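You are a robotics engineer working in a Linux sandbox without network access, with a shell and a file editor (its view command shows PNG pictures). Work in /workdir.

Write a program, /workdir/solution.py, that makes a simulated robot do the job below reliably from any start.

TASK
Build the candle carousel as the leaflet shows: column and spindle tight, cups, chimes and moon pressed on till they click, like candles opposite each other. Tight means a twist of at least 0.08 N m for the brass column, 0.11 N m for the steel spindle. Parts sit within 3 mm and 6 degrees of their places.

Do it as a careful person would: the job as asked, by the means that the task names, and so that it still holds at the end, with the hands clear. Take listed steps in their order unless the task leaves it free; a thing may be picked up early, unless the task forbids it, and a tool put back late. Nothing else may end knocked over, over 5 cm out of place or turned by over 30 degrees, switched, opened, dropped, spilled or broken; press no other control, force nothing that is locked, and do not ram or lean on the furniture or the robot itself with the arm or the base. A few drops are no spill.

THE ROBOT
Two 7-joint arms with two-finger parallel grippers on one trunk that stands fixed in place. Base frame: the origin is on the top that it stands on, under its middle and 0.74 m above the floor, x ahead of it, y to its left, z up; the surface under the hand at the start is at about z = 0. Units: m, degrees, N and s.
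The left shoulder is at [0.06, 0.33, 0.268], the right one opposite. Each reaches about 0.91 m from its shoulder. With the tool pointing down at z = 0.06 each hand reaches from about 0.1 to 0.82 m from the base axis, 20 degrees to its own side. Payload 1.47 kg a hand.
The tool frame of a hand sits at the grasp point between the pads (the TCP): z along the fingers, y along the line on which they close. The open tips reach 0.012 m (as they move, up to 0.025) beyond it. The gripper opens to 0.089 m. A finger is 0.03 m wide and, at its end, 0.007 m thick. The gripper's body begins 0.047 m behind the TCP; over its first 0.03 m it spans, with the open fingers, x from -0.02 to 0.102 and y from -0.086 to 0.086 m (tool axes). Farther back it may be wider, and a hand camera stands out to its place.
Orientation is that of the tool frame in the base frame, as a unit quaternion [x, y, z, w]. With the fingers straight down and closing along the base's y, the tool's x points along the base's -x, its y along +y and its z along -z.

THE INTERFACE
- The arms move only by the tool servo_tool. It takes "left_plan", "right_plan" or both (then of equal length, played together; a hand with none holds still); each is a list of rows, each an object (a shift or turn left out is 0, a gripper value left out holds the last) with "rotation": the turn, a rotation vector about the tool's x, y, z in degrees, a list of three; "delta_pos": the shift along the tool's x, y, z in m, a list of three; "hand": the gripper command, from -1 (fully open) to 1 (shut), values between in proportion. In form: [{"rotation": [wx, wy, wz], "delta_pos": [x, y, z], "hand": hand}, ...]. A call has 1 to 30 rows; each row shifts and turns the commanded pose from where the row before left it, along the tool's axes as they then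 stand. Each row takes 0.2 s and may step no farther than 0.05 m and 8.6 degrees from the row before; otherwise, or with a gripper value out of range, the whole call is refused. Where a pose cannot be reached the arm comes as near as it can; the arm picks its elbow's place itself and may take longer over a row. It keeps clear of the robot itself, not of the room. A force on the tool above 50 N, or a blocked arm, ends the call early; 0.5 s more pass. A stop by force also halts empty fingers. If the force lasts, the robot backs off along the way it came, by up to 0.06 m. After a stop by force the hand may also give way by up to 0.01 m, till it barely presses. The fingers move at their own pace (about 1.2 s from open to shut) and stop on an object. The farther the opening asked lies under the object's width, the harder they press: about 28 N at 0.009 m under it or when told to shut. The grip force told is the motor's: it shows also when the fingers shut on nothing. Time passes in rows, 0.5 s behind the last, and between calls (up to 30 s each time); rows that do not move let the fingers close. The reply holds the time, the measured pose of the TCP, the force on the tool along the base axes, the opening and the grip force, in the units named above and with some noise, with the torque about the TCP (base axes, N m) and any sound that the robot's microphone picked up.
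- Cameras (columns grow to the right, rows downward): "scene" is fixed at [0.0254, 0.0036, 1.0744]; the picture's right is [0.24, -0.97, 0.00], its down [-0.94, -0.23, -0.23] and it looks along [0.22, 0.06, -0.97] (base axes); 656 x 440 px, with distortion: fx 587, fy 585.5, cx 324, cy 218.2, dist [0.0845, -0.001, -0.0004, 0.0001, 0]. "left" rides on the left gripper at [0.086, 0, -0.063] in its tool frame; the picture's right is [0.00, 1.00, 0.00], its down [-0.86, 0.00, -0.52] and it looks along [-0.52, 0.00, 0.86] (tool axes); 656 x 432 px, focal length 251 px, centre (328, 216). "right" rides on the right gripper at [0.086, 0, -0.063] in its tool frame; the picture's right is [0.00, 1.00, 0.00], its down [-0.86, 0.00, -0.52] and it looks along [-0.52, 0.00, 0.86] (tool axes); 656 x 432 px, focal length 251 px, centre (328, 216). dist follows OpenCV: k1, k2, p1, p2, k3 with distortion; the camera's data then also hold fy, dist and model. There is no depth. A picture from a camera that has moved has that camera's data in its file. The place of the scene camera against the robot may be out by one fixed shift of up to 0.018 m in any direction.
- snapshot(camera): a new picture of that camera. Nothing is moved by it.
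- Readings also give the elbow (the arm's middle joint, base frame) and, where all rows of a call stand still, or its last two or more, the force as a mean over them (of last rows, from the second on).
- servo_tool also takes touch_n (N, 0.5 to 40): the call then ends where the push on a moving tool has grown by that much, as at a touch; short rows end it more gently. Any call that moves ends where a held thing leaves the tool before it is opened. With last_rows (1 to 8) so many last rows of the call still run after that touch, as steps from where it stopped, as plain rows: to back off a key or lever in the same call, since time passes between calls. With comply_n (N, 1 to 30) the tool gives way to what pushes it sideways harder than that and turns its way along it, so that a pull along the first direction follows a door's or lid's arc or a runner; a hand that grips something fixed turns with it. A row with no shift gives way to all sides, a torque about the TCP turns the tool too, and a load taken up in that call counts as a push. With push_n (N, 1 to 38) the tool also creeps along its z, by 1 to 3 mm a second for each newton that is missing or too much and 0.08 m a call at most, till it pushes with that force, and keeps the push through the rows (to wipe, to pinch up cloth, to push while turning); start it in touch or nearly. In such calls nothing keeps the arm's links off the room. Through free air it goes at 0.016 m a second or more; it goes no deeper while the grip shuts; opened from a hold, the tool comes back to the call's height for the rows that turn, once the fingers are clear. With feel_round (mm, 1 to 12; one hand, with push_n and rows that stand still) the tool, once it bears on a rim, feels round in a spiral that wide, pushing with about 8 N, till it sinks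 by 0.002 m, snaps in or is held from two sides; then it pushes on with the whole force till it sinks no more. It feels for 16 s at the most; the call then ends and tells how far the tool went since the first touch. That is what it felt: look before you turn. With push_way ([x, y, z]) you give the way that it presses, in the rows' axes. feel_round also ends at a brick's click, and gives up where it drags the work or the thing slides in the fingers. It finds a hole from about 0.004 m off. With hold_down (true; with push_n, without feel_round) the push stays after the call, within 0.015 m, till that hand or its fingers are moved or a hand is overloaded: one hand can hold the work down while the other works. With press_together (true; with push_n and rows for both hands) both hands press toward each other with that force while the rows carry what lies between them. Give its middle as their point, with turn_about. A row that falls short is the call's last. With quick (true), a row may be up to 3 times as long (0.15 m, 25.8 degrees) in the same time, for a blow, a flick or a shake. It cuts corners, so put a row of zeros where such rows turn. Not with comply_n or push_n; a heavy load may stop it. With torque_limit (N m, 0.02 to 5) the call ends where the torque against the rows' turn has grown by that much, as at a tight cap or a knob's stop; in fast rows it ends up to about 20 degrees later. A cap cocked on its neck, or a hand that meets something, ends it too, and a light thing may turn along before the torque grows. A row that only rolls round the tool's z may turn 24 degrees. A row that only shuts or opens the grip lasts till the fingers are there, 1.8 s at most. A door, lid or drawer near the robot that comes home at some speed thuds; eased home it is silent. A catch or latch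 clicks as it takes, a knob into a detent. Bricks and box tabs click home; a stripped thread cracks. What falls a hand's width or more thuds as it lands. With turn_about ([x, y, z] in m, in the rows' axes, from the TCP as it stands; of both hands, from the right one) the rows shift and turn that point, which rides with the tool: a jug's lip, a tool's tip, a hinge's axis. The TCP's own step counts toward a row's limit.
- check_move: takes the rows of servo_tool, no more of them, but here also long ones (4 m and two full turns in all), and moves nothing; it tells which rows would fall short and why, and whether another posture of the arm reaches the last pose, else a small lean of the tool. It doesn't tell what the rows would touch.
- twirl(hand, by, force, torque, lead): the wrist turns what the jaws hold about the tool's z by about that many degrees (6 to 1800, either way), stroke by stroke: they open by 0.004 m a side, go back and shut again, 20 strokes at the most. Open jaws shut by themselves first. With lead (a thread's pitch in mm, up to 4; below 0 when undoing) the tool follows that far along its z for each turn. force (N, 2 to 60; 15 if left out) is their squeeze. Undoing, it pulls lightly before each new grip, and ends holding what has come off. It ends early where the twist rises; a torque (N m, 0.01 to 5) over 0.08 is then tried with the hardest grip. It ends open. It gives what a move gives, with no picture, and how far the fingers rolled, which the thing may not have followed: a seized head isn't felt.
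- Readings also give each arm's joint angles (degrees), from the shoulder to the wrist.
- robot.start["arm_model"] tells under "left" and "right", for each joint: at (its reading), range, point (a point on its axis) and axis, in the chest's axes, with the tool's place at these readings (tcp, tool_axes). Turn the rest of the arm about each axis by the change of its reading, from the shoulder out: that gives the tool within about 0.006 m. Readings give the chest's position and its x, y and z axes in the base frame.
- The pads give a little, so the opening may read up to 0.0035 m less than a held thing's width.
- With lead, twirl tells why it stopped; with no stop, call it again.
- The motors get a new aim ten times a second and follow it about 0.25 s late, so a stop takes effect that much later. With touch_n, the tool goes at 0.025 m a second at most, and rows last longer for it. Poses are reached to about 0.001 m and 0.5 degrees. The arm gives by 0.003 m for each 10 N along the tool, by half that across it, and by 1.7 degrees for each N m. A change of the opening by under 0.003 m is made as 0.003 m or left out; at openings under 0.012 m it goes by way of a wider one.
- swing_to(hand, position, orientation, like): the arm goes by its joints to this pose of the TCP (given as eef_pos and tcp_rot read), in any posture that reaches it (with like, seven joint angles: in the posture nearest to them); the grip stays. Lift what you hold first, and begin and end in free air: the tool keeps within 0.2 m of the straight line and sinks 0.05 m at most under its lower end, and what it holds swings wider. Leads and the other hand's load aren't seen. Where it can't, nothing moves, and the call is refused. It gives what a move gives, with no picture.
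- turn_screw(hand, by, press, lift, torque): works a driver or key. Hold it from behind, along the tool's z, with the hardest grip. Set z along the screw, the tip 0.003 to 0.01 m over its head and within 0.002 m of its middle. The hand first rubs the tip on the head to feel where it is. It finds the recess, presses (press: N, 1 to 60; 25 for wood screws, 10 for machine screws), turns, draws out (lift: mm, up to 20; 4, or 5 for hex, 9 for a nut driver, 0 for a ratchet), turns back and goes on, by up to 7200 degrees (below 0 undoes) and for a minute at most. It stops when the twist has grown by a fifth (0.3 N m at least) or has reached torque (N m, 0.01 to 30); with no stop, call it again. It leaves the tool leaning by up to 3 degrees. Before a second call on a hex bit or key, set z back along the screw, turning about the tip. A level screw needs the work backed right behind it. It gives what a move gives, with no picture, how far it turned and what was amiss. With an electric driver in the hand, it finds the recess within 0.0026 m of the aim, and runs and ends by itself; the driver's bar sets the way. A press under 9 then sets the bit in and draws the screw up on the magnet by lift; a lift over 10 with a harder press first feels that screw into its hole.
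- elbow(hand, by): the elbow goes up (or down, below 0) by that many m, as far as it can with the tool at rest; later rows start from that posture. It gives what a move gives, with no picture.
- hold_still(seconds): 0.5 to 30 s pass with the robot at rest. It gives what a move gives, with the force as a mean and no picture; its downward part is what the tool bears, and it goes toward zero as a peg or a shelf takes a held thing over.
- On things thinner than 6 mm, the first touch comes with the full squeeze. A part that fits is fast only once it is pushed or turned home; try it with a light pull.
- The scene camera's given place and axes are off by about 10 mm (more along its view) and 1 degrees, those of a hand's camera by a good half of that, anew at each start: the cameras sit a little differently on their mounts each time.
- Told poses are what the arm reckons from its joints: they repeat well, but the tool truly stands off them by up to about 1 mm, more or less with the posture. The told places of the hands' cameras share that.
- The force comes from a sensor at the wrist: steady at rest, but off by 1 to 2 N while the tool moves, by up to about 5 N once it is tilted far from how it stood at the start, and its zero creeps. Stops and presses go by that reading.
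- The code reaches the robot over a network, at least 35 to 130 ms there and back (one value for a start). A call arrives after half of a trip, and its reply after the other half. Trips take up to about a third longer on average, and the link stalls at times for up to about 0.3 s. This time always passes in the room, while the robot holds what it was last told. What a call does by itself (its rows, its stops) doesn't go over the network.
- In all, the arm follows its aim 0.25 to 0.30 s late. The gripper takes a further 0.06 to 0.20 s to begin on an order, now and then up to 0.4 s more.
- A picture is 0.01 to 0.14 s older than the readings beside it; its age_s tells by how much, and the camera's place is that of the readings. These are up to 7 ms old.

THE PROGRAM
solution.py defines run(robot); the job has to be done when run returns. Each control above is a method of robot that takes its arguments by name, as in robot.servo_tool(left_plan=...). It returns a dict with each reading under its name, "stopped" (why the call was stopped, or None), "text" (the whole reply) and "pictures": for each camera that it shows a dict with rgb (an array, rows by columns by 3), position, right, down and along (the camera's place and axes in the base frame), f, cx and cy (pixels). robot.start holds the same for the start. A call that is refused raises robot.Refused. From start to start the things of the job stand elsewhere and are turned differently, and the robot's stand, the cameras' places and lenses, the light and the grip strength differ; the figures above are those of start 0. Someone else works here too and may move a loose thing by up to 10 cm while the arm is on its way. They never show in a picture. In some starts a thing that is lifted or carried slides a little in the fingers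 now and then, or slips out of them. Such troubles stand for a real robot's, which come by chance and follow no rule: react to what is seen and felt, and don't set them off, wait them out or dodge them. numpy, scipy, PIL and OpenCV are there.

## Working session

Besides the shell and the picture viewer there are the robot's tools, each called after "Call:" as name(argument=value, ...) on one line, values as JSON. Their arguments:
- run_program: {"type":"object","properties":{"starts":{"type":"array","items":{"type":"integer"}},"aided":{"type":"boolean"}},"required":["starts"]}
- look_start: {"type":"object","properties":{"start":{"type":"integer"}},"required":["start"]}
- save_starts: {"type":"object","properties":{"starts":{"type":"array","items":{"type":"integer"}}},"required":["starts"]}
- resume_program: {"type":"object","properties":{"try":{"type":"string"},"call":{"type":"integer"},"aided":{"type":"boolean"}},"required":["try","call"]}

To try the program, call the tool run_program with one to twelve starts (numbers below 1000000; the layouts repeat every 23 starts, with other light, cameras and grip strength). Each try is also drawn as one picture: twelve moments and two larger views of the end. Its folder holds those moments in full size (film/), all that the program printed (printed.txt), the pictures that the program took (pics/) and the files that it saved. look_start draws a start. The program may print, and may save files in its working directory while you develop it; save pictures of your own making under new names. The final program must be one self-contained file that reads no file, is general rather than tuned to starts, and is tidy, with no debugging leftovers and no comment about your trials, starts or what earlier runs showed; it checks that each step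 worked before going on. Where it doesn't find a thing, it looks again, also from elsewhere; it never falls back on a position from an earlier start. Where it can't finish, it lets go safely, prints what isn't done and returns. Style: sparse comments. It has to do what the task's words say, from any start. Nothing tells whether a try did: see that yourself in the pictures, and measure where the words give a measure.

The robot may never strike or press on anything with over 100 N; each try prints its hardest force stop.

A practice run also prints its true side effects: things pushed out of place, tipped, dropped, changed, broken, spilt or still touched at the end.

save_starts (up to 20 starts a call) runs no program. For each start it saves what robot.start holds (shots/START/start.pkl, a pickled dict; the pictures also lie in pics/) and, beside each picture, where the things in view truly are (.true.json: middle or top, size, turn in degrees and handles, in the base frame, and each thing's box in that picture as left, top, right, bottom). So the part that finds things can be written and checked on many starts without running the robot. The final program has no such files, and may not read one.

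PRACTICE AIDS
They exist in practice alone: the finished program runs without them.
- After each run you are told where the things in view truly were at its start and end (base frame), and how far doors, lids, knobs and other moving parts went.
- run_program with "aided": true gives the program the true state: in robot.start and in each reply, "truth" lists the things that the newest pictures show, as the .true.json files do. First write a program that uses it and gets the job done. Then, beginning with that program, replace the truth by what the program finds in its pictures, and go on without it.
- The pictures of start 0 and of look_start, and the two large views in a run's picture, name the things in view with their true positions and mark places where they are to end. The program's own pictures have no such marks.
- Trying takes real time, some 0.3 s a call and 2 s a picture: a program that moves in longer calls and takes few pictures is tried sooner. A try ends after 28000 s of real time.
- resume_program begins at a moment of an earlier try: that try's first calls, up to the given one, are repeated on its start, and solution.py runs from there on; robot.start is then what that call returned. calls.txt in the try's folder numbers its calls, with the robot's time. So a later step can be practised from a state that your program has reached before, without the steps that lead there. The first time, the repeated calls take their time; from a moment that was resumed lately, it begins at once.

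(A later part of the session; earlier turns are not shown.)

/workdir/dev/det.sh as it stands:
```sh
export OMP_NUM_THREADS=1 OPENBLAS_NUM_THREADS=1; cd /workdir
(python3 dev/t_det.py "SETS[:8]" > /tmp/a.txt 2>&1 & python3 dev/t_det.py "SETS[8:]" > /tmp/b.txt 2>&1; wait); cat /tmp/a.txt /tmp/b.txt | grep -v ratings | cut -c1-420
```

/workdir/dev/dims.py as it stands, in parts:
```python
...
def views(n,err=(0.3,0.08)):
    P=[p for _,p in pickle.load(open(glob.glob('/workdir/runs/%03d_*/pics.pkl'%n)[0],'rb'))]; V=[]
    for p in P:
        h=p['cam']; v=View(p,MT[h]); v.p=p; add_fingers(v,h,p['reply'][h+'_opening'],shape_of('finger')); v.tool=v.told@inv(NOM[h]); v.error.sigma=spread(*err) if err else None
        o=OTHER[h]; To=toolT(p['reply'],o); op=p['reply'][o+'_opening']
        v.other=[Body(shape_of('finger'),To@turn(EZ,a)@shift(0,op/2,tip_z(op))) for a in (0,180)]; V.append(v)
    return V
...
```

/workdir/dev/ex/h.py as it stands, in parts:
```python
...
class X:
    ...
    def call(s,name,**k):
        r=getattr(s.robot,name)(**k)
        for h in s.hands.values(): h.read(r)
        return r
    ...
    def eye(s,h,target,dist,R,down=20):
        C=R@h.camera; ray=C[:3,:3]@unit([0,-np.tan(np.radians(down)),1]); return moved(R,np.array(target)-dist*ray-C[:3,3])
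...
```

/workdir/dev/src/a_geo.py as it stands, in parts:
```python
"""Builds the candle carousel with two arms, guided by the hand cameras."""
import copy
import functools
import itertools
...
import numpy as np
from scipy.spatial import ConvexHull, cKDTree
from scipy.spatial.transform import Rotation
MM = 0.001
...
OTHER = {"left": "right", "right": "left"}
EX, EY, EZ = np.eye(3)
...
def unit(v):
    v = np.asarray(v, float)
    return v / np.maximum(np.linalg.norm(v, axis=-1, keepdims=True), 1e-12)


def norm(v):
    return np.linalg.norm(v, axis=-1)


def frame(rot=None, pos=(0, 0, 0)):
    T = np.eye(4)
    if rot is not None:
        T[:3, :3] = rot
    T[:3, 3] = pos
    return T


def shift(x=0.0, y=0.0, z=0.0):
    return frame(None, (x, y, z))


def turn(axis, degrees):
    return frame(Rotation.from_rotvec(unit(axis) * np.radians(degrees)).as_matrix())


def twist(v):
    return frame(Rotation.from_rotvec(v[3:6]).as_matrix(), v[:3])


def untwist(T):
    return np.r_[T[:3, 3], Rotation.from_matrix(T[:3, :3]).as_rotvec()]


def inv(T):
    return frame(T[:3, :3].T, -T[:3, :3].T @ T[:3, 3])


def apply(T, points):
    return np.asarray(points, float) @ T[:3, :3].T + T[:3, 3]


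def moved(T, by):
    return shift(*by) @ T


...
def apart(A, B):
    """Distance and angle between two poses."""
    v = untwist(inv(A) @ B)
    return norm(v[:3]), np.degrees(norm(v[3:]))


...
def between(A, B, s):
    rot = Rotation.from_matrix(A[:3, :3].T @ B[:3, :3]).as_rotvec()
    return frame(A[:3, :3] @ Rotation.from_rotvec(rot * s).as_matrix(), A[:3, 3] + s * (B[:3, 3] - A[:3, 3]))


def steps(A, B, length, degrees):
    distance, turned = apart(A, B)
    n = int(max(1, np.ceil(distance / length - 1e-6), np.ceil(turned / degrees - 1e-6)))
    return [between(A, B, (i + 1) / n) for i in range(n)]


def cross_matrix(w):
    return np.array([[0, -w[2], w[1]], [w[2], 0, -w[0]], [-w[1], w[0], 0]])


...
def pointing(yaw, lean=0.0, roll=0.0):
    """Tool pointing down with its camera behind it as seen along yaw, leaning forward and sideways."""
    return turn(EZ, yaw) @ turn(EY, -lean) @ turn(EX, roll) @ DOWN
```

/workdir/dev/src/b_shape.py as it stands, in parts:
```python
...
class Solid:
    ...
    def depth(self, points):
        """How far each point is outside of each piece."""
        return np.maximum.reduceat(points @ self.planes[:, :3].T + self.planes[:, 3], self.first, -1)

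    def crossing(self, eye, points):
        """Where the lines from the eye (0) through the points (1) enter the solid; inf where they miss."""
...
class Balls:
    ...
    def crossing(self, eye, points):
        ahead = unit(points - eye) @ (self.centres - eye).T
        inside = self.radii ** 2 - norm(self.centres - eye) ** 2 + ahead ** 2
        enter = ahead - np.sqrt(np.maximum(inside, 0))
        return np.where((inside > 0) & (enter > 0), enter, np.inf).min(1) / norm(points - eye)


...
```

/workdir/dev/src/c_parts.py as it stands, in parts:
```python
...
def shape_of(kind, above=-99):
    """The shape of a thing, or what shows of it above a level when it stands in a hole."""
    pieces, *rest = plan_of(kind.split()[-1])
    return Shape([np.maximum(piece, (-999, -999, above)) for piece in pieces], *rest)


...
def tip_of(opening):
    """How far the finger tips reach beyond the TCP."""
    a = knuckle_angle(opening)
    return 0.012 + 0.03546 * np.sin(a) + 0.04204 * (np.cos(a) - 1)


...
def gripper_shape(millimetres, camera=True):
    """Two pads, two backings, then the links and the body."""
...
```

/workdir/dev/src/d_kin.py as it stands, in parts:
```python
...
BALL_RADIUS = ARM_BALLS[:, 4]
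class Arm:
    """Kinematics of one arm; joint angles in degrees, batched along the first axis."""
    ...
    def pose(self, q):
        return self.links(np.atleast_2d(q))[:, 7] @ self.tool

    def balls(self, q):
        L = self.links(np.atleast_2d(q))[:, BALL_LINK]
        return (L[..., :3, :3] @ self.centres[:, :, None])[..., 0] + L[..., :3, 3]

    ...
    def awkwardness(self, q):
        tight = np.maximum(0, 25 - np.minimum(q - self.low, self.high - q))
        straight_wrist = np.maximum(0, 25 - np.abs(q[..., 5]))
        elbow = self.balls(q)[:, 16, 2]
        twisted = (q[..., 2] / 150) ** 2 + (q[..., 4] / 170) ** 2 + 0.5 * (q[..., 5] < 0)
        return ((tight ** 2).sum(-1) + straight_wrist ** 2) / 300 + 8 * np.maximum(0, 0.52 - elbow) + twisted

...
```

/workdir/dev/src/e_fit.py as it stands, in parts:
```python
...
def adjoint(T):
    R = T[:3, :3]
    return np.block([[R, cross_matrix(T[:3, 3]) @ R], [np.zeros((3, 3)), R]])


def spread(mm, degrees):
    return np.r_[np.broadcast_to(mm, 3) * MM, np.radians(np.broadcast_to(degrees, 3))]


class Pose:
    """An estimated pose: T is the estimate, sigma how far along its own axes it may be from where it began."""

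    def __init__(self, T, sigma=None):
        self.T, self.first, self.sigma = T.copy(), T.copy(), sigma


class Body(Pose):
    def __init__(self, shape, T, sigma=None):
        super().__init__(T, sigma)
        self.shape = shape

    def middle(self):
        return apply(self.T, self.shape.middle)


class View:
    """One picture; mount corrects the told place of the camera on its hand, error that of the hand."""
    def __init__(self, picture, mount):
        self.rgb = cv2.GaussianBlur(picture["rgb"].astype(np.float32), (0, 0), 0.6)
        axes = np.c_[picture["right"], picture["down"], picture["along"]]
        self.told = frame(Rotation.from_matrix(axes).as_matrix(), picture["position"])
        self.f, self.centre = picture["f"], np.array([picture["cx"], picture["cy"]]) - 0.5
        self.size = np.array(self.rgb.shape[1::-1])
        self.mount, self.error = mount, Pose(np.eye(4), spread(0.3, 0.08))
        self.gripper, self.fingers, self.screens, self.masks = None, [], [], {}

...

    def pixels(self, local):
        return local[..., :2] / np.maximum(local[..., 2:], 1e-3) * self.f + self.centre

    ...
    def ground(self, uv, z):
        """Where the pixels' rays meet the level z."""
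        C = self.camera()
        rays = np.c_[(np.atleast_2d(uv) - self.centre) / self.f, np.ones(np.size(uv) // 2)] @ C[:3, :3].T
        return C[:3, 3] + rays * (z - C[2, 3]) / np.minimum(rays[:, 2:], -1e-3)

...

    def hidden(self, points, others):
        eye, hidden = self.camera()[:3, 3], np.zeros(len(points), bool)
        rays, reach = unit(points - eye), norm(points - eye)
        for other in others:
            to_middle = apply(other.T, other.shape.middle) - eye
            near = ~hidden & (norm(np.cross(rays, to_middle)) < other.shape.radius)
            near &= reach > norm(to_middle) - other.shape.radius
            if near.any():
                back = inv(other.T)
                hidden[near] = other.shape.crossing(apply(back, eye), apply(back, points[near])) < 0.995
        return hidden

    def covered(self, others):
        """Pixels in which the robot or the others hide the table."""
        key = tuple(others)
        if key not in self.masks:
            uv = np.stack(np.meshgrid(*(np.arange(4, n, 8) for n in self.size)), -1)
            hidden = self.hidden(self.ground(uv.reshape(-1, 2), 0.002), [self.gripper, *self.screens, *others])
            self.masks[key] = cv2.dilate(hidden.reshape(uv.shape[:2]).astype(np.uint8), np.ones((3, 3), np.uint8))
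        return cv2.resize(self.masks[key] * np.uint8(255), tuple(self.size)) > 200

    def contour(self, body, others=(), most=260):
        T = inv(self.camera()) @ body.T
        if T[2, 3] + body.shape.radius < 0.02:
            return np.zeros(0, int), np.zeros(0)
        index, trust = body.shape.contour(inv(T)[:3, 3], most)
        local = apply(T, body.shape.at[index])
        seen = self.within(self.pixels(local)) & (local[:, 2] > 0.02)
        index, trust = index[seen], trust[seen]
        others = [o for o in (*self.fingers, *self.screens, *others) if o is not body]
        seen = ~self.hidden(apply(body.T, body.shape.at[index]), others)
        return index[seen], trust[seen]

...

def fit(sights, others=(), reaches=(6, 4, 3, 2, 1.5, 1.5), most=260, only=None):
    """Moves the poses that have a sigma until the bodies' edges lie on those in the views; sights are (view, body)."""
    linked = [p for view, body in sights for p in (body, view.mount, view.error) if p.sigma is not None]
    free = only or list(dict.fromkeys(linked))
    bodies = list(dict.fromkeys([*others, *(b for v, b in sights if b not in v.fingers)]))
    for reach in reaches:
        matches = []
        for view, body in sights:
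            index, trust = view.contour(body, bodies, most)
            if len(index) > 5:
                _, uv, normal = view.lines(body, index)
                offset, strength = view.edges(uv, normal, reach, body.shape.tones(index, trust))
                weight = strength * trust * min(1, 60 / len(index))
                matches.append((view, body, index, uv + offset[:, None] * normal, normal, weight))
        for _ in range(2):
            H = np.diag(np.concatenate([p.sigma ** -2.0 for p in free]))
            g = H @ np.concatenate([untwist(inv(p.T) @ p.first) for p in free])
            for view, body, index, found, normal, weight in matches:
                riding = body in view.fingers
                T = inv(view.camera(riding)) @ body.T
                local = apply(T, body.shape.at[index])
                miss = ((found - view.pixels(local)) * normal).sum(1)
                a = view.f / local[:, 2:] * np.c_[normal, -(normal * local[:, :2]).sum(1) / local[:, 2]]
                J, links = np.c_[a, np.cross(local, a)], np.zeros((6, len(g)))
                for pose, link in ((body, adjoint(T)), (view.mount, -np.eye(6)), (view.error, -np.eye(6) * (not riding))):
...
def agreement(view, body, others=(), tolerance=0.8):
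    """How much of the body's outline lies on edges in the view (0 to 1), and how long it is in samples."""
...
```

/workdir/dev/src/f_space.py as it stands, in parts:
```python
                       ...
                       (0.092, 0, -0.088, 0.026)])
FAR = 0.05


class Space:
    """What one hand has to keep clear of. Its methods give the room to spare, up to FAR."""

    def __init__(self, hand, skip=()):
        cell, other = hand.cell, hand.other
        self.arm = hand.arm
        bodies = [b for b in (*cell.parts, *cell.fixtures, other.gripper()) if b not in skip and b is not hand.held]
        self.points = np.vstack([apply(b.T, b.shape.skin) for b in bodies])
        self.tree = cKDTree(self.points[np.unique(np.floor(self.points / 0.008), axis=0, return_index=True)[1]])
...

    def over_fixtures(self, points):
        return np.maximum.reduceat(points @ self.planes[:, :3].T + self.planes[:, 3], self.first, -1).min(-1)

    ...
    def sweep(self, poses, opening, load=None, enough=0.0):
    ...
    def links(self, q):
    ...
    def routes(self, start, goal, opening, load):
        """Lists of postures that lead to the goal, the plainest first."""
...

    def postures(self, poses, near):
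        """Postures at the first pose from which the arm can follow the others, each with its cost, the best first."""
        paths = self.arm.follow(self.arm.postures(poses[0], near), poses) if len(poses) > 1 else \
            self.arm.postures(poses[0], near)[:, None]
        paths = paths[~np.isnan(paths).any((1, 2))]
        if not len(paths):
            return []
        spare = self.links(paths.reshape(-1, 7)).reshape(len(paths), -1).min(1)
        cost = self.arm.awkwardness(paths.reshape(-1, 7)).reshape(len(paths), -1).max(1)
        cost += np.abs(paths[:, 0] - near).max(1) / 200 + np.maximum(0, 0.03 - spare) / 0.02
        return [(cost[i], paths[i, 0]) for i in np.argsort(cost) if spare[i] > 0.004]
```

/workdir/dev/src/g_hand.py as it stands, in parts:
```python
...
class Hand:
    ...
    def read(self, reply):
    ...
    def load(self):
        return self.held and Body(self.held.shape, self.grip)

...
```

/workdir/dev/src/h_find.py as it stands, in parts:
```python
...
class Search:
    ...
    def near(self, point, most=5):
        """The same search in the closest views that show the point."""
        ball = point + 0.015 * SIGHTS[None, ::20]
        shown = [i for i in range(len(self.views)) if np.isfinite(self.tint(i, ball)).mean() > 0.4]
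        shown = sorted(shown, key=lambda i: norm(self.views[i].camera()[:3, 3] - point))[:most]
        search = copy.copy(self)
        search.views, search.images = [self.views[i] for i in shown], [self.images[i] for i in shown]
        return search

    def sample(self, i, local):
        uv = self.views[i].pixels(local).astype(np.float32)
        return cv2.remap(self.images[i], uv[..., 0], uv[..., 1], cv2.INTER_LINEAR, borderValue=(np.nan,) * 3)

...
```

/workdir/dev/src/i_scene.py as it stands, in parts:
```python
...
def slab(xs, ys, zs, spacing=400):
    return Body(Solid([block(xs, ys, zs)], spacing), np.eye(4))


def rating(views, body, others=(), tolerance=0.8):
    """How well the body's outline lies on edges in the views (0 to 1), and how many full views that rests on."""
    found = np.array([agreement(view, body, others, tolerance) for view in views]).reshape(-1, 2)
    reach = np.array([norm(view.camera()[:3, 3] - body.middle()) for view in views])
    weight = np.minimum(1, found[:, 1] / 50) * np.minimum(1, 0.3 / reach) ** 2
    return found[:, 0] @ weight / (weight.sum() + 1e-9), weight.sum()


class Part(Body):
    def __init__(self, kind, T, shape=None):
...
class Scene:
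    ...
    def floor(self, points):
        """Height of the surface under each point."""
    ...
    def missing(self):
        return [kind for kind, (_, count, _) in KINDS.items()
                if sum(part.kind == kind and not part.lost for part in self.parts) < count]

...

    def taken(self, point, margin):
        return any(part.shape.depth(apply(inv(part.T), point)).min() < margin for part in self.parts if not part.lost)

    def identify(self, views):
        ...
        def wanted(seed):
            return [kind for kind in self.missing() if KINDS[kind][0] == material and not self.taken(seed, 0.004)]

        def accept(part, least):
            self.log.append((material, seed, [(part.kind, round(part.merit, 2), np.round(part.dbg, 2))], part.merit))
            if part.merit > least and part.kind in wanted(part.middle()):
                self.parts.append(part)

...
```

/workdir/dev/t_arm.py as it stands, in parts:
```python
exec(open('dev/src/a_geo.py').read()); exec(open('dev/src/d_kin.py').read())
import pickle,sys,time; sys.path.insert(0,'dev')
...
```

```bash
cd /workdir && python3 - <<'E'
import re
p='dev/src/i_scene.py'; s=open(p).read()
s=s.replace('''    def taken(self, point, margin):
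        return any(part.shape.depth(apply(inv(part.T), point)).min() < margin for part in self.parts if not part.lost)
''','''    def taken(self, points):
        """Whether a good share of the points lies in a part that is known."""
        return any(np.mean(part.shape.depth(apply(inv(part.T), points)).min(-1) < 0.004) > 0.35
                   for part in self.parts if not part.lost)
''')
s=s.replace("and not self.taken(seed, 0.004)]","and not self.taken(seed)]")
s=s.replace("if part.merit > least and part.kind in wanted(part.middle()):","if part.merit > least and part.kind in self.missing() and not self.taken(apply(part.T, part.shape.skin)):")
open(p,'w').write(s)
E
bash dev/det.sh
```

```text
0 t 35.0 missing [] extra spindle [270. 261.  47.] tilt 1 m0.57 minmerit [(0.57, 'spindle'), (0.61, 'vane')] reject 0.69
1 t 26.5 missing []  minmerit [(0.6, 'vane'), (0.65, 'moon')] reject 0.76
2 t 13.3 missing []  minmerit [(0.67, 'spindle'), (0.7, 'white candle')] reject 0.30
3 t 31.0 missing ['spindle']  minmerit [(0.69, 'vane'), (0.72, 'moon')] reject 0.62
4 t 28.0 missing ['vane'] MISS vane [  18. -204.   10.] minmerit [(0.64, 'spindle'), (0.71, 'vane')] reject 0.71
6 t 32.1 missing ['spindle']  minmerit [(0.61, 'vane'), (0.66, 'moon')] reject 0.47
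7 t 34.1 missing [] extra spindle [270. 261.  47.] tilt 1 m0.53 minmerit [(0.53, 'spindle'), (0.62, 'vane')] reject 0.78
10 t 12.8 missing []  minmerit [(0.68, 'spindle'), (0.69, 'white candle')] reject 0.66
13 t 24.8 missing [] MISS white candle [465. 216.  54.]|extra white candle [ 456. -525.   11.] tilt 88 m0.63 minmerit [(0.59, 'vane'), (0.61, 'vane')] reject 0.62
14 t 17.6 missing []  minmerit [(0.63, 'spindle'), (0.64, 'white candle')] reject 0.51
16 t 26.3 missing ['white candle'] MISS white candle [407. 434.  54.] minmerit [(0.69, 'moon'), (0.69, 'spindle')] reject 0.82
17 t 17.1 missing []  minmerit [(0.71, 'white candle'), (0.72, 'spindle')] reject 0.74
19 t 23.1 missing [] vane d[-0.4  4.9  7.2] tilt 151/16 m0.45 minmerit [(0.45, 'vane'), (0.63, 'moon')] reject 0.73
20 t 13.2 missing [] vane d[-5.3  3.  10.2] tilt 154/27 m0.69 minmerit [(0.69, 'vane'), (0.69, 'vane')] reject 0.33
22 t 19.6 missing []  minmerit [(0.69, 'spindle'), (0.75, 'cup')] reject 0.70
```

```bash
cd /workdir && ls -la dev/ex; for r in 008 009 010 011 012 013 014 015 016 017 018 019 020 021 022 023; do ls runs/${r}_start0 | tr '\n' ' '; echo; done | sort | uniq -c; python3 - <<'E'
import pickle,glob,collections
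C=collections.Counter(); K=collections.Counter()
for f in glob.glob('/workdir/runs/0*/log.pkl'):
    for n,name,k,r in pickle.load(open(f,'rb')):
        K.update(r.keys())
        if r.get('stopped'): C[(name,tuple(x for x in k if 'plan' not in x and x not in('position','like','orientation')),r['stopped'][:230])]+=1
for c,n in C.most_common(14): print(n,c)
print(K)
E
```

```text
total 28
drwxr-xr-x 2 agent agent 4096 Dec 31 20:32 .
drwxr-xr-x 5 agent agent 4096 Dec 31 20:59 ..
-rw-r--r-- 1 agent agent 1301 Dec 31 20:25 e1.py
-rw-r--r-- 1 agent agent 1027 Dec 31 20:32 e2.py
-rw-r--r-- 1 agent agent 9996 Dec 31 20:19 h.py
      5 calls.txt film film.png log.pkl pics pics.pkl printed.txt solution.py 
     10 calls.txt film film.png log.pkl pics pics.pkl printed.txt solution.py state.pkl 
      1 calls.txt film film.png log.pkl pics.pkl printed.txt solution.py state.pkl 
6 ('swing_to', ('hand',), 'stopped (left hand): the arm was blocked (forearm on something outside); the commanded pose is now the measured one')
4 ('servo_tool', ('touch_n',), "stopped in row 6 (right hand): the force on the tool changed by as much as was asked; the commanded pose now lies on the row's line, as far along as the tool got")
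4 ('swing_to', ('hand',), 'stopped (left hand): the arm was blocked; the commanded pose is now the measured one')
4 ('servo_tool', ('touch_n',), "stopped in row 8 (right hand): the force on the tool changed by as much as was asked; the commanded pose now lies on the row's line, as far along as the tool got")
3 ('servo_tool', ('touch_n',), "stopped in row 4 (left hand): the force on the tool changed by as much as was asked; the commanded pose now lies on the row's line, as far along as the tool got")
3 ('servo_tool', ('touch_n',), "stopped in row 9 (right hand): the force on the tool changed by as much as was asked; the commanded pose now lies on the row's line, as far along as the tool got")
2 ('servo_tool', ('touch_n',), "stopped in row 2 (right hand): the force on the tool changed by as much as was asked; the commanded pose now lies on the row's line, as far along as the tool got")
1 ('servo_tool', ('touch_n',), "stopped in row 7 (right hand): the force on the tool changed by as much as was asked; the commanded pose now lies on the row's line, as far along as the tool got")
1 ('servo_tool', ('touch_n',), "stopped in row 7 (left hand): the force on the tool changed by as much as was asked; the commanded pose now lies on the row's line, as far along as the tool got")
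1 ('twirl', ('hand', 'by', 'lead', 'force'), 'the force on the tool changed by as much as was asked; the commanded pose is now the measured one')
1 ('twirl', ('hand', 'by', 'lead', 'force'), 'it turns too hard, or the strokes slip, at about 1.26 N m')
1 ('servo_tool', ('touch_n',), "stopped in row 15 (left hand): the force on the tool changed by as much as was asked; the commanded pose now lies on the row's line, as far along as the tool got")
1 ('servo_tool', ('torque_limit',), 'stopped in row 6 (left hand): the torque grew by the amount asked; the commanded pose is now the measured one')
1 ('servo_tool', ('touch_n',), "stopped in row 11 (right hand): the force on the tool changed by as much as was asked; the commanded pose now lies on the row's line, as far along as the tool got")
Counter({'stopped': 989, 'text': 989, 'time': 989, 'left_eef_pos': 989, 'left_tcp_rot': 989, 'left_contact_force': 989, 'left_moment': 989, 'left_opening': 989, 'left_gripper_force': 989, 'left_joint angles': 989, 'left_elbow': 989, 'right_eef_pos': 989, 'right_tcp_rot': 989, 'right_contact_force': 989, 'right_moment': 989, 'right_opening': 989, 'right_gripper_force': 989, 'right_joint angles': 989, 'right_elbow': 989, 'chest position': 989, 'chest axes': 989, 'truth': 989, "right joints allow a turn about the tool's z of": 389, 'left_mean force': 340, 'right_mean force': 340, "left joints allow a turn about the tool's z of": 181, 'aim': 29, 'head pan, tilt': 19, 'stops so far': 17, 'hardest press of base, trunk or arm so far': 16, 'stopped (left hand)': 10, 'heard': 6, 'stopped in row 6 (right hand)': 4, 'stopped in row 8 (right hand)': 4, 'stopped in row 4 (left hand)': 3, 'stopped in row 9 (right hand)': 3, 'stopped in row 2 (right hand)': 2, 'stopped in row 7 (left hand)': 2, 'fingers rolled':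 2, 'strokes': 2, 'stopped in row 6 (left hand)': 2, 'stopped in row 5 (left hand)': 2, 'the left forearm leant on something, up to 20 N': 2, 'stopped in row 7 (right hand)': 1, 'stopped in row 15 (left hand)': 1, 'the left forearm leant on something, up to 22 N': 1, 'stopped in row 11 (right hand)': 1, 'stopped in row 3 (left hand)': 1, 'stopped in row 12 (right hand)': 1, 'the left forearm leant on something, up to 44 N': 1, 'the left forearm leant on something, up to 80 N': 1, 'the left forearm leant on something, up to 39 N': 1, 'the left forearm leant on something, up to 27 N': 1, 'the left forearm leant on something, up to 18 N': 1, 'the left forearm leant on something, up to 12 N': 1, 'stopped in row 5 (right hand)': 1, 'stopped in row 4 (right hand)': 1, 'the left forearm leant on something, up to 41 N': 1, 'the left forearm leant on something, up to 91 N': 1, 'the left forearm leant on something, up to 19 N': 1})
```

```bash
cd /workdir && for r in 009 010 011 012; do echo == $r; awk '/^def main/,0' runs/${r}_start0/solution.py | grep -v '^def run' | head -32 | cut -c1-260; done; python3 - <<'E'
import pickle,glob,collections
for f in sorted(glob.glob('/workdir/runs/0*/log.pkl')):
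    for n,name,k,r in pickle.load(open(f,'rb')):
        if 'aim' in r: print(f,name,r['aim']); break
    else: continue
    break
E
```

```text
== 009
def main(x):
    L,R='left','right'
    x.line(R,x.eye(R,(0.259,0.07,0.04),0.33,pointing(100,50),down=25))
    print(x.q(L))
    for i in range(5):
        q7=x.q(L)[6]
        x.grip(L,28); roll(x,L,q7-150,tag=None); x.grip(L,0,'shut')
        for j in range(2):
            r=roll(x,L,150,lead=1.0,rest=2,torque_limit=0.06)
            if r['stopped']: break
        x.snap(R,'tw'); x.true('base'); x.true('column')
        if r['stopped']: break
== 010
def main(x):
    L,R='left','right'
    for i in range(16):
        r=roll(x,L,3,step=3,rest=2); 
        x.truth=r.get('truth')
        if i%2: x.snap(R,'tw'); x.true('base'); x.true('column')
    x.grip(L,28,'open'); x.snap(R,'tw'); x.true('base'); x.true('column')
== 011
def main(x):
    L,R='left','right'
    x.grip(L,50); x.by(L,(0,0,120)); x.swing(L,moved(pointing(-40),(0.27,0.261,0.2)))
    col=Body(shape_of('column'),BASE@shift(0,0,0.014),spread((1,1,0.5),(0.2,0.2,0.01))); base=Body(shape_of('base'),BASE,FIX)
    bar=Body(shape_of('bar'),upright((0.1725,-0.118,0.018),103),ANY)
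    locate(x,R,bar,(60,13),dist=0.16)
    take(x,R,bar,moved(pointing(yaw_of(bar.T)-0),bar.T[:3,3]+(0,0,0.0265)),34,lift=0.16)
    T=hover(x,R,bar,BASE@shift(0,0,0.089)@turn(EZ,90),[col,base],0.032)
    press(x,R,T,0.026); x.snap(R,'on')
    x.grip(R,26,'open'); x.by(R,(0,0,60)); v=x.snap(R,'done'); x.true('bar')
    sp=Body(shape_of('spindle'),upright((0.270,0.261,0.008)),ROUND)
    locate(x,L,sp,(-80,-20),dist=0.17)
    take(x,L,sp,moved(pointing(-40),sp.T[:3,3]+(0,0,0.040)),30,lift=0.18)
    x.by(R,(0,-100,60)); x.swing(R,x.eye(R,(0.259,0.07,0.12),0.3,pointing(100,60),down=25))
    bar.T=BASE@shift(0,0,0.089)@turn(EZ,90)
    T=hover(x,L,sp,BASE@shift(0,0,0.1025)@turn(EZ,yaw_of(sp.T)+33.8),[col,bar,base],0.02)
    press(x,L,T,0.013); x.snap(L,'on'); x.snap(R,'on'); x.true('spindle')
== 012
def main(x):
    L,R='left','right'
    col=Body(shape_of('column'),BASE@shift(0,0,0.014),spread((1,1,0.5),(0.2,0.2,0.01))); base=Body(shape_of('base'),BASE,FIX)
    bar=Body(shape_of('bar'),BASE@shift(0,0,0.089)@turn(EZ,90),spread(0.5,(0.3,0.3,5)))
    x.by(R,(0,-100,60)); x.swing(R,x.eye(R,(0.259,0.07,0.12),0.33,pointing(100,60),down=25))
    sp=Body(shape_of('spindle'),upright((0.270,0.261,0.008)),ROUND)
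    locate(x,L,sp,(-80,-20),dist=0.17)
    take(x,L,sp,moved(pointing(-40),sp.T[:3,3]+(0,0,0.040)),30,lift=0.18)
    T=hover(x,L,sp,upright(apply(BASE,(0,0,0.1025)),yaw_of(sp.T)),[col,bar,base],0.02)
    press(x,L,T,0.013); x.snap(L,'on'); x.snap(R,'on'); x.true('spindle')
    for i in range(8):
        q7=x.q(L)[6]
        x.grip(L,26); roll(x,L,max(-300,q7-150),step=24,tag=None); x.grip(L,0,'shut')
        r=roll(x,L,290,lead=0.6,step=24,rest=2,torque_limit=0.06)
        x.snap(R,'tw'); x.true('bar'); x.true('spindle')
        if r['stopped']: break
/workdir/runs/017_start0/log.pkl servo_tool [[ 0.42749272 -0.90385775 -0.01706312  0.23657952]
 [-0.9037138  -0.42776261  0.01790279  0.03702148]
 [-0.02348054  0.00776687 -0.99969412  0.14440037]
 [ 0.          0.          0.          1.        ]]
```

```bash
cd /workdir && for r in 009 010 012 013; do echo == $r; grep -v true runs/${r}_start0/printed.txt | grep -E "roll|ERR" | tail -17 | sed -E 's/\[[^]]*\] (yaw|d) //' | cut -c1-200; done
```

```text
== 009
#5 t56 roll q7 148>19 l [-0.3   0.1   0.02] F [-0.9  2.8  1.7] M [-60.   0.  10.] o 17.7 g 28 
#6 t60 roll q7 19>-120 l [0.4  0.   0.13] F [-2.3  3.8  4.6] M [-60.   0.  10.] o 17.7 g 28 
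#11 t69 roll q7 125>-7 l [-0.2   0.3  -1.05] F [-1.   2.4  2. ] M [-30.  60.  10.] o 17.7 g 28 
#12 t72 roll q7 -7>-148 l [ 0.6  -0.1  -0.83] F [-1.3  2.1  3. ] M [-20.  60.  10.] o 17.7 g 27 
#17 t82 roll q7 127>-6 l [-0.    0.31 -1.12] F [-2.1  3.7  4.4] M [-60. -50.  10.] o 18.0 g 27 
#18 t85 roll q7 -6>-149 l [ 0.6   0.01 -1.2 ] F [-1.4  1.   3.7] M [ 0. 40. 10.] o 18.0 g 27 
#23 t94 roll q7 130>-6 l [-0.3   0.51 -2.28] F [-3.5  2.2  2.8] M [-110.  230.    0.] o 18.0 g 28 
#24 t97 roll q7 -6>-149 l [ 0.8  -0.09 -2.17] F [-1.   1.7  2.7] M [-40.  30. -10.] o 18.0 g 27 
#29 t107 roll q7 130>-6 l [-0.3   0.51 -2.85] F [-0.9  2.5  1.2] M [70.  0.  0.] o 17.7 g 28 
#30 t108 roll q7 -6>-78 l [ 0.6   0.31 -2.83] F [-1.  -0.2 -0.1] M [ 30. -40. -70.] o 17.7 g 28 stopped in row 6 (left hand): the torque grew by the amount asked; the commanded pose is now the measure
== 010
#1 t110 roll q7 -78>-80 l [0. 0. 0.] F [-0.4  0.   0. ] M [-30. -30. 100.] o 17.7 g 28 
#2 t111 roll q7 -80>-83 l [0. 0. 0.] F [-0.1  0.3  0.1] M [-60.  10.  90.] o 17.7 g 28 
#4 t112 roll q7 -83>-86 l [0. 0. 0.] F [ 0.2  0.1 -0.1] M [-50.  40. 120.] o 17.7 g 28 
#5 t114 roll q7 -86>-89 l [ 0.  -0.1  0. ] F [-0.4 -0.2 -0.2] M [  0. -60. 120.] o 17.7 g 28 
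#7 t115 roll q7 -89>-92 l [ 0.  -0.1  0. ] F [-0.5 -0.2  0.1] M [  0. -60. 120.] o 17.7 g 28 
#8 t116 roll q7 -92>-95 l [0.1 0.  0. ] F [0.3 0.  0.2] M [-30.  20. 220.] o 17.7 g 28 
#10 t117 roll q7 -95>-97 l [-0.2 -0.3  0. ] F [-1.4 -1.1  0.4] M [-60.  30. 210.] o 18.0 g 27 
#11 t119 roll q7 -97>-100 l [0.2 0.  0. ] F [-0.2  0.1  0. ] M [-60. -40. 210.] o 18.0 g 27 
#13 t120 roll q7 -100>-104 l [-0.1 -0.2  0. ] F [-1.3 -0.6  0.4] M [-70.  20. 140.] o 18.0 g 28 
#14 t121 roll q7 -104>-106 l [ 0.3 -0.1  0. ] F [1.2 1.2 0. ] M [-80. -40. 130.] o 18.0 g 28 
#16 t122 roll q7 -106>-109 l [-0.1 -0.2  0. ] F [-1.2 -0.5 -0.1] M [-60.  40.  80.] o 18.0 g 27 
#17 t124 roll q7 -109>-112 l [ 0.3 -0.1  0. ] F [0.1 0.1 0.3] M [-50.  10. 140.] o 17.7 g 28 
#19 t125 roll q7 -112>-115 l [ 0.4 -0.1  0. ] F [ 0.1 -0.2  0. ] M [-20.   0. 170.] o 17.7 g 28 
#20 t126 roll q7 -115>-118 l [ 1.  -0.2  0.4] F [ 1.8  0.4 -0.3] M [ 10.  20. 220.] o 17.7 g 28 
#22 t128 roll q7 -118>-121 l [ 0.9 -0.3  0.4] F [3.  0.5 0. ] M [ 10.  10. 200.] o 18.0 g 27 
#23 t129 roll q7 -121>-124 l [ 0.5 -0.4  0.4] F [-1.1 -0.6  0.1] M [-10.  20. 160.] o 18.0 g 28 
== 012
ERR Refused('it found no way there; nothing moved') [('main', 653), ('hover', 632), ('swing', 593), ('call', 569)]
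== 013
#31 t215 roll q7 118>-80 l [0. 0. 0.] F [-1.3  0.1 -0.1] M [ 40.  40. -10.] o 15.9 stopped in row 5 (left hand): the torque grew by the amount asked; =
```

```bash
cd /workdir && cp -r dev/src dev/src_old && python3 - <<'E'
p='dev/src/e_fit.py'; s=open(p).read()
def rep(a,b,cnt=1):
    global s
    assert a in s,a
    s=s.replace(a,b)
rep('''class Pose:
    """An estimated pose: T is the estimate, sigma how far along its own axes it may be from where it began."""

    def __init__(self, T, sigma=None):
        self.T, self.first, self.sigma = T.copy(), T.copy(), sigma


class Body(Pose):
    def __init__(self, shape, T, sigma=None):
        super().__init__(T, sigma)
        self.shape = shape

    def middle(self):
        return apply(self.T, self.shape.middle)
''','''def doubt(mm, degrees, pivot=np.eye(4)):
    """How firmly a pose is known, from its spread along and about the axes of a pivot that is fixed to it."""
    scaled = adjoint(inv(pivot)) / spread(mm, degrees)[:, None]
    return scaled.T @ scaled


class Pose:
    def __init__(self, T=np.eye(4)):
        self.T = T


class Body(Pose):
    def __init__(self, shape, T=np.eye(4)):
        super().__init__(T)
        self.shape = shape

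    def middle(self):
        return apply(self.T, self.shape.middle)

    def skin(self, most=9999):
        return apply(self.T, self.shape.skin[::1 + len(self.shape.skin) // most])


def hidden(eye, points, others):
    """Which of the points the others hide from the eye."""
    rays, reach, hid = unit(points - eye), norm(points - eye), np.zeros(len(points), bool)
    for other in others:
        to_middle = other.middle() - eye
        near = ~hid & (norm(to_middle - (rays @ to_middle)[:, None] * rays) < other.shape.radius)
        near &= reach > norm(to_middle) - other.shape.radius
        if near.any():
            back = inv(other.T)
            hid[near] = other.shape.crossing(apply(back, eye), apply(back, points[near])) < 0.995
    return hid
''')
rep("self.mount, self.error = mount, Pose(np.eye(4), spread(0.3, 0.08))","self.mount, self.error = mount, Pose()")
i=s.index("    def hidden(self, points, others):"); j=s.index("    def covered(self")
s=s[:i]+s[j:]
rep('''    def pixels(self, local):''','''    def eye(self):
        return self.camera()[:3, 3]

    def pixels(self, local):''')
rep('''            hidden = self.hidden(self.ground(uv.reshape(-1, 2), 0.002), [self.gripper, *self.screens, *others])
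            self.masks[key] = cv2.dilate(hidden.reshape''','''            hid = hidden(self.eye(), self.ground(uv.reshape(-1, 2), 0.002), [self.gripper, *self.screens, *others])
            self.masks[key] = cv2.dilate(hid.reshape''')
rep("seen = ~self.hidden(apply(body.T, body.shape.at[index]), others)","seen = ~hidden(self.eye(), apply(body.T, body.shape.at[index]), others)")
rep('''def fit(sights, others=(), reaches=(6, 4, 3, 2, 1.5, 1.5), most=260, only=None):
    """Moves the poses that have a sigma until the bodies' edges lie on those in the views; sights are (view, body)."""
    linked = [p for view, body in sights for p in (body, view.mount, view.error) if p.sigma is not None]
    free = only or list(dict.fromkeys(linked))
''','''def fit(sights, doubts, others=(), reaches=(6, 4, 3, 2, 1.5, 1.5), most=260):
    """Moves the poses that are in doubt until the bodies' edges lie on those in the views; sights are (view, body)."""
    free, first = list(doubts), [pose.T for pose in doubts]
''')
rep('''            H = np.diag(np.concatenate([p.sigma ** -2.0 for p in free]))
            g = H @ np.concatenate([untwist(inv(p.T) @ p.first) for p in free])''','''            H = block_diag(*doubts.values())
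            g = H @ np.concatenate([untwist(inv(pose.T) @ T) for pose, T in zip(free, first)])''')
s+='''

def rating(views, body, others=(), tolerance=0.8):
    """How well the body's outline lies on edges in the views (0 to 1), and how many full views that rests on."""
    found = np.array([agreement(view, body, others, tolerance) for view in views]).reshape(-1, 2)
    reach = np.array([norm(view.eye() - body.middle()) for view in views])
    weight = np.minimum(1, found[:, 1] / 50) * np.minimum(1, 0.3 / reach) ** 2
    return found[:, 0] @ weight / (weight.sum() + 1e-9), weight.sum()
'''
open(p,'w').write(s)

p='dev/src/a_geo.py'; s=open(p).read()
rep("from scipy.spatial import ConvexHull","from scipy.linalg import block_diag\nfrom scipy.spatial import ConvexHull")
rep('''def cross_matrix''','''def wrapped(degrees):
    return (degrees + 180) % 360 - 180


def cross_matrix''')
open(p,'w').write(s)

p='dev/src/h_find.py'; s=open(p).read()
rep("norm(self.views[i].camera()[:3, 3] - point)","norm(self.views[i].eye() - point)")
open(p,'w').write(s)

p='dev/src/f_space.py'; s=open(p).read()
i=s.index("class Space:"); j=s.index("    def over_fixtures")
s=s[:i]+'''Way = collections.namedtuple("Way", "cost high postures")


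class Space:
    """What one hand has to keep clear of, with the other arm as it is or in a posture to come.

    The methods give the room to spare, up to FAR.
    """

    def __init__(self, hand, skip=(), extra=(), other_q=None, other_opening=None):
        cell, other = hand.cell, hand.other
        self.hand, self.arm = hand, hand.arm
        other_q = other.q if other_q is None else other_q
        gripper = Body(gripper_shape(round((other_opening or other.opening) / MM)), other.arm.pose(other_q)[0])
        fixtures = [*cell.fixtures, *extra]
        self.points = np.vstack([b.skin() for b in (*cell.parts, *fixtures, gripper) if b not in skip and b is not hand.held])
        self.tree = cKDTree(self.points[np.unique(np.floor(self.points / 0.008) @ (1, 1e3, 1e6), return_index=True)[1]])
        self.balls = other.arm.balls(other_q)[0]
        self.planes = np.vstack([b.shape.planes @ inv(b.T) for b in fixtures])
        starts = np.cumsum([0] + [len(b.shape.planes) for b in fixtures])
        self.first = np.concatenate([b.shape.first + start for b, start in zip(fixtures, starts)])

'''+s[j:]
s=s.replace('FAR = 0.05\n\n\nWay','FAR = 0.05\n\nWay')
i=s.index("    def postures(self, poses, near):")
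s=s[:i]+'''    def way(self, poses, opening, load=None, above=0.0, margin=0.003):
        """How the tool can come down on the first pose from a safe height and follow the others, if it can."""
        bottom = apply(poses[0], gripper_shape(round(opening / MM)).corners)[:, 2].min()
        if load:
            bottom = min(bottom, apply(poses[0] @ load.T, load.shape.corners)[:, 2].min())
        high = moved(poses[0], max(0, max(above, self.hand.cell.level()) + 0.008 - bottom) * EZ)
        if self.sweep([poses[0], high], opening, load, margin) < margin:
            return None
        paths = self.arm.follow(self.arm.postures(high, self.hand.q), [high, *poses])
        paths = paths[~np.isnan(paths).any((1, 2))]
        if not len(paths):
            return None
        spare = self.links(paths.reshape(-1, 7)).reshape(len(paths), -1).min(1)
        cost = self.arm.awkwardness(paths.reshape(-1, 7)).reshape(len(paths), -1).max(1)
        cost += np.abs(paths[:, 0] - self.hand.q).max(1) / 200 + np.maximum(0, 0.03 - spare) / 0.02
        order = [i for i in np.argsort(cost) if spare[i] > 0.004]
        return Way(cost[order[0]], high, paths[order, 0]) if order else None
'''
open(p,'w').write(s)
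p='dev/src/a_geo.py'; s=open(p).read()
rep("import copy\n","import collections\nimport copy\n")
open(p,'w').write(s)
E
cat > dev/src/g_hand.py <<'E'


# ---------------------------------------------------------------- the hands

CAMERA_TURN = Rotation.from_euler("zy", [90, -31.15], degrees=True).as_matrix()
CAMERA_PLACE = {"left": (0.0862, 0, -0.0639), "right": (0.0862, 0, -0.0617)}
WIDE = 0.0887


class Trouble(Exception):
    """A step that didn't work."""


class Hand:
    """T is the tool as the joints tell it, aim as it is commanded; sag leads from T to where it truly hangs."""

    def __init__(self, cell, name, model):
        self.cell, self.name, self.side = cell, name, 1 if name == "left" else -1
        self.arm = Arm(model, shift(*cell.robot.start["chest position"]))
        self.camera, self.mount = frame(CAMERA_TURN, CAMERA_PLACE[name]), Pose()
        self.held = self.grip = self.grasp = self.aim = None
        self.sag, self.trail = np.eye(4), []

    @property
    def other(self):
        return self.cell.hands[OTHER[self.name]]

    @property
    def tool(self):
        return self.T @ self.sag

    def read(self, reply):
        def reading(what):
            return np.array(reply[f"{self.name}_{what}"])

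        self.q, self.opening = reading("joint angles"), float(reading("opening"))
        self.T = frame(Rotation.from_quat(reading("tcp_rot")).as_matrix(), reading("eef_pos"))
        self.moment = reading("moment")
        self.force = np.array(reply.get(f"{self.name}_mean force", reading("contact_force")))
        if self.aim is None or apart(self.aim, self.T)[0] > 0.005 + 0.0004 * norm(self.force):
            self.aim = self.T
        if self.held:
            self.held.T = self.tool @ self.grip

    def gripper(self):
        return Body(gripper_shape(round(self.opening / MM)), self.tool)

    def load(self):
        return self.held and Body(self.held.shape, self.grip)

    def row_to(self, T):
        """One row, as finely as the arm takes it."""
        step = untwist(inv(self.aim) @ T)
        by, about = step[:3].round(4), np.degrees(step[3:]).round(1)
        self.aim = self.aim @ twist(np.r_[by, np.radians(about)])
        return {"delta_pos": by.tolist(), "rotation": about.tolist()}

    def servo(self, poses, rest=0, **options):
        """Commands the poses one after the other; tells whether a limit among the options ended that."""
        poses = poses + [None] * rest
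        for i in range(0, len(poses), 30):
            start = self.aim
            rows = [{} if T is None else self.row_to(T) for T in poses[i:i + 30]]
            end = self.aim
            stopped = self.cell.call("servo_tool", **{f"{self.name}_plan": rows}, **options)["stopped"]
            if stopped and "row's line" in stopped:
                run, gone = end[:3, 3] - start[:3, 3], self.T[:3, 3] - start[:3, 3]
                self.aim = between(start, end, gone @ run / (run @ run + 1e-12))
            elif stopped:
                self.aim = self.T
            if stopped and "asked" not in stopped:
                raise Trouble(f"the {self.name} hand was stopped: {stopped}")
            if stopped:
                return True
        return False

    def line(self, target, step=0.04, **options):
        return self.servo(steps(self.aim, target @ inv(self.sag), step, 8), **options)

    def move(self, by, **options):
        return self.line(moved(self.aim @ self.sag, by), **options)

    def roll(self, degrees, lead=0.0, **options):
        turns = np.linspace(0, degrees, int(abs(degrees) / 23.8) + 2)[1:]
        return self.servo([self.aim @ turn(EZ, a) @ shift(0, 0, lead * a / 360) for a in turns], **options)

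    def free_roll(self, way):
        """How far the tool can roll in one of the two ways."""
        rising = way * self.arm.axes[6] @ self.arm.tool[:3, 2] > 0
        room = (self.arm.high[6] - self.q[6] if rising else self.q[6] - self.arm.low[6]) - 25
        space = Space(self, skip=[p for p in self.cell.parts if norm(p.T[:2, 3] - self.T[:2, 3]) < 0.01])
        blocked = [a - 15 for a in np.arange(15, room + 15, 15) if space.tool(self.T @ turn(EZ, way * a), self.opening) < 0]
        return way * max(0, min([room, *blocked]))

    def jaws(self, opening):
        if abs(opening - self.opening) > 0.002 or not opening:
            command = float(np.clip(1 - 2 * opening / WIDE, -1, 1))
            self.cell.call("servo_tool", **{f"{self.name}_plan": [{"hand": command}]})

    def let_go(self):
        part, self.held = self.held, None
        self.jaws(self.grasp.loose)
        return part

    def shove(self, goal, most, zero):
        """Presses down in small steps, giving way sideways, until it clicks, is past the goal or has that force."""
        for _ in range(24):
            force, miss = self.force - zero, goal[:3, 3] - self.tool[:3, 3]
            if self.cell.clicked or force[2] > most or miss[2] > (0.005 if most > 20 else -0.0004):
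                break
            aside = 0.14 * MM * force + 0.5 * (miss - miss.clip(-0.5 * MM, 0.5 * MM))
            self.move((*aside[:2], -0.0018 if most > 20 else -0.0012), rest=2)
        self.line(moved(self.tool, 0.0003 * EZ), step=0.005, rest=2)

    def swing(self, q):
        self.aim, self.sag = self.arm.pose(q)[0], np.eye(4)
        try:
            reply = self.cell.call("swing_to", hand=self.name, position=self.aim[:3, 3].tolist(), like=q.tolist(),
                                   orientation=Rotation.from_matrix(self.aim[:3, :3]).as_quat().tolist())
        except self.cell.robot.Refused:
            self.aim = self.T
            return False
        if reply["stopped"]:
            self.aim = self.T
            raise Trouble(f"the {self.name} hand was stopped: {reply['stopped']}")
        return True

    def glide(self, goal):
        """Joint-wise straight to the goal, in as many swings as keep the tool near its chords."""
        path = self.arm.pose(np.linspace(self.q, goal, 13))[:, :3, 3]
        bulge = norm(np.cross(path - path[0], unit(path[-1] - path[0] + 1e-6))).max()
        sag = min(path[0, 2], path[-1, 2]) - path[:, 2].min()
        if bulge < 0.16 and sag < 0.035 and self.swing(goal):
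            return True
        middle = (self.q + goal) / 2
        return np.abs(goal - self.q).max() > 12 and self.glide(middle) and self.glide(goal)

    def withdraw(self):
        """Goes back up the way that the hand came down."""
        while self.trail:
            T = self.trail.pop()
            if apart(T, self.tool)[0] > 0.002:
                self.line(T, step=0.025 if self.held else 0.04)

    def travel(self, way):
        """Goes to the top of the way, above all loose things; tells whether it got there."""
        self.withdraw()
        space = Space(self, extra=[slab((-300, 900), (-900, 900), (0, self.cell.level() / MM - 12))])
        for goal in way.postures[:3]:
            for route in itertools.islice(space.routes(self.q, goal, self.opening, self.load()), 2):
                start = self.q
                if all(self.glide(q) for q in route):
                    self.trail = [way.high]
                    return True
                if np.abs(self.q - start).max() > 2:
                    break
        return False

    def follow(self, way):
        if not (way and self.travel(way)):
            raise Trouble(f"the {self.name} hand found no free way")

    def park(self):
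        self.withdraw()
        places = [moved(pointing(-yaw * self.side), (x, 0.32 * self.side, z))
                  for x, z in ((0.3, 0.3), (0.36, 0.36)) for yaw in (30, 90, -30)]
        if all(apart(T, self.T)[0] > 0.01 for T in places):
            ways = (Space(self).way([T], self.opening, self.load()) for T in places)
            if not any(way and self.travel(way) for way in ways):
                raise Trouble(f"the {self.name} hand found no way aside")

    def facing(self, point, distance, attitude):
        """The tool's pose in which the camera sees the point clear of the fingers."""
        camera = attitude @ self.camera
        return moved(attitude, point - distance * camera[:3, :3] @ unit((0, -0.24, 1)) - camera[:3, 3])

    def snap(self):
        view = View(self.cell.call("snapshot", camera=self.name)["pictures"][self.name], self.mount)
        self.sag = inv(self.T) @ view.told @ inv(self.camera)
        place = shift(0, self.opening / 2, tip_of(self.opening))
        view.fingers = [Body(shape_of("finger"), self.tool @ turn(EZ, a) @ place) for a in (0, 180)]
        view.gripper = Body(gripper_shape(round(self.opening / MM), camera=False), self.tool)
        view.screens = [self.other.gripper()]
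        view.screens += [Body(Balls(h.arm.balls(h.q)[0], BALL_RADIUS)) for h in (self, self.other)]
        if self.held:
            self.held.T = self.tool @ self.grip
        return view

    def calibrate(self, view):
        """Finds where the camera sits on the hand from the dark outline of the fingers."""
        lines = []
        for finger in view.fingers:
            index, trust = view.contour(finger, most=140)
            lines.append(view.lines(finger, index[(trust == 1) & (finger.shape.at[index, 2] > -0.025)]))
        local, _, normal = map(np.vstack, zip(*lines))
        guesses = np.array(list(itertools.product(np.arange(-0.022, 0.023, 0.002), repeat=3)))
        uv, light = view.pixels(local - guesses[:, None]), np.log(view.rgb.mean(2) + 8)
        contrast = np.clip(view.sample(uv + 4 * normal, light) - view.sample(uv - 4 * normal, light), 0, 0.7)
        self.mount.T = self.mount.T @ shift(*guesses[contrast.mean(1).argmax()])
        fit([(view, finger) for finger in view.fingers], {self.mount: doubt(6, 0.7)}, reaches=(6, 4, 3, 2, 1.5))
E
python3 - <<'E'
import pickle,glob
P=pickle.load(open('/workdir/runs/023_start0/pics.pkl','rb')); print(P[0][1].keys())
E
grep -n "snapshot" runs/023_start0/calls.txt | head -2
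```

```text
3:3 8.1 s snapshot
5:5 9.8 s snapshotTraceback (most recent call last):
  File "<stdin>", line 2, in <module>
IndexError: list index out of range
```

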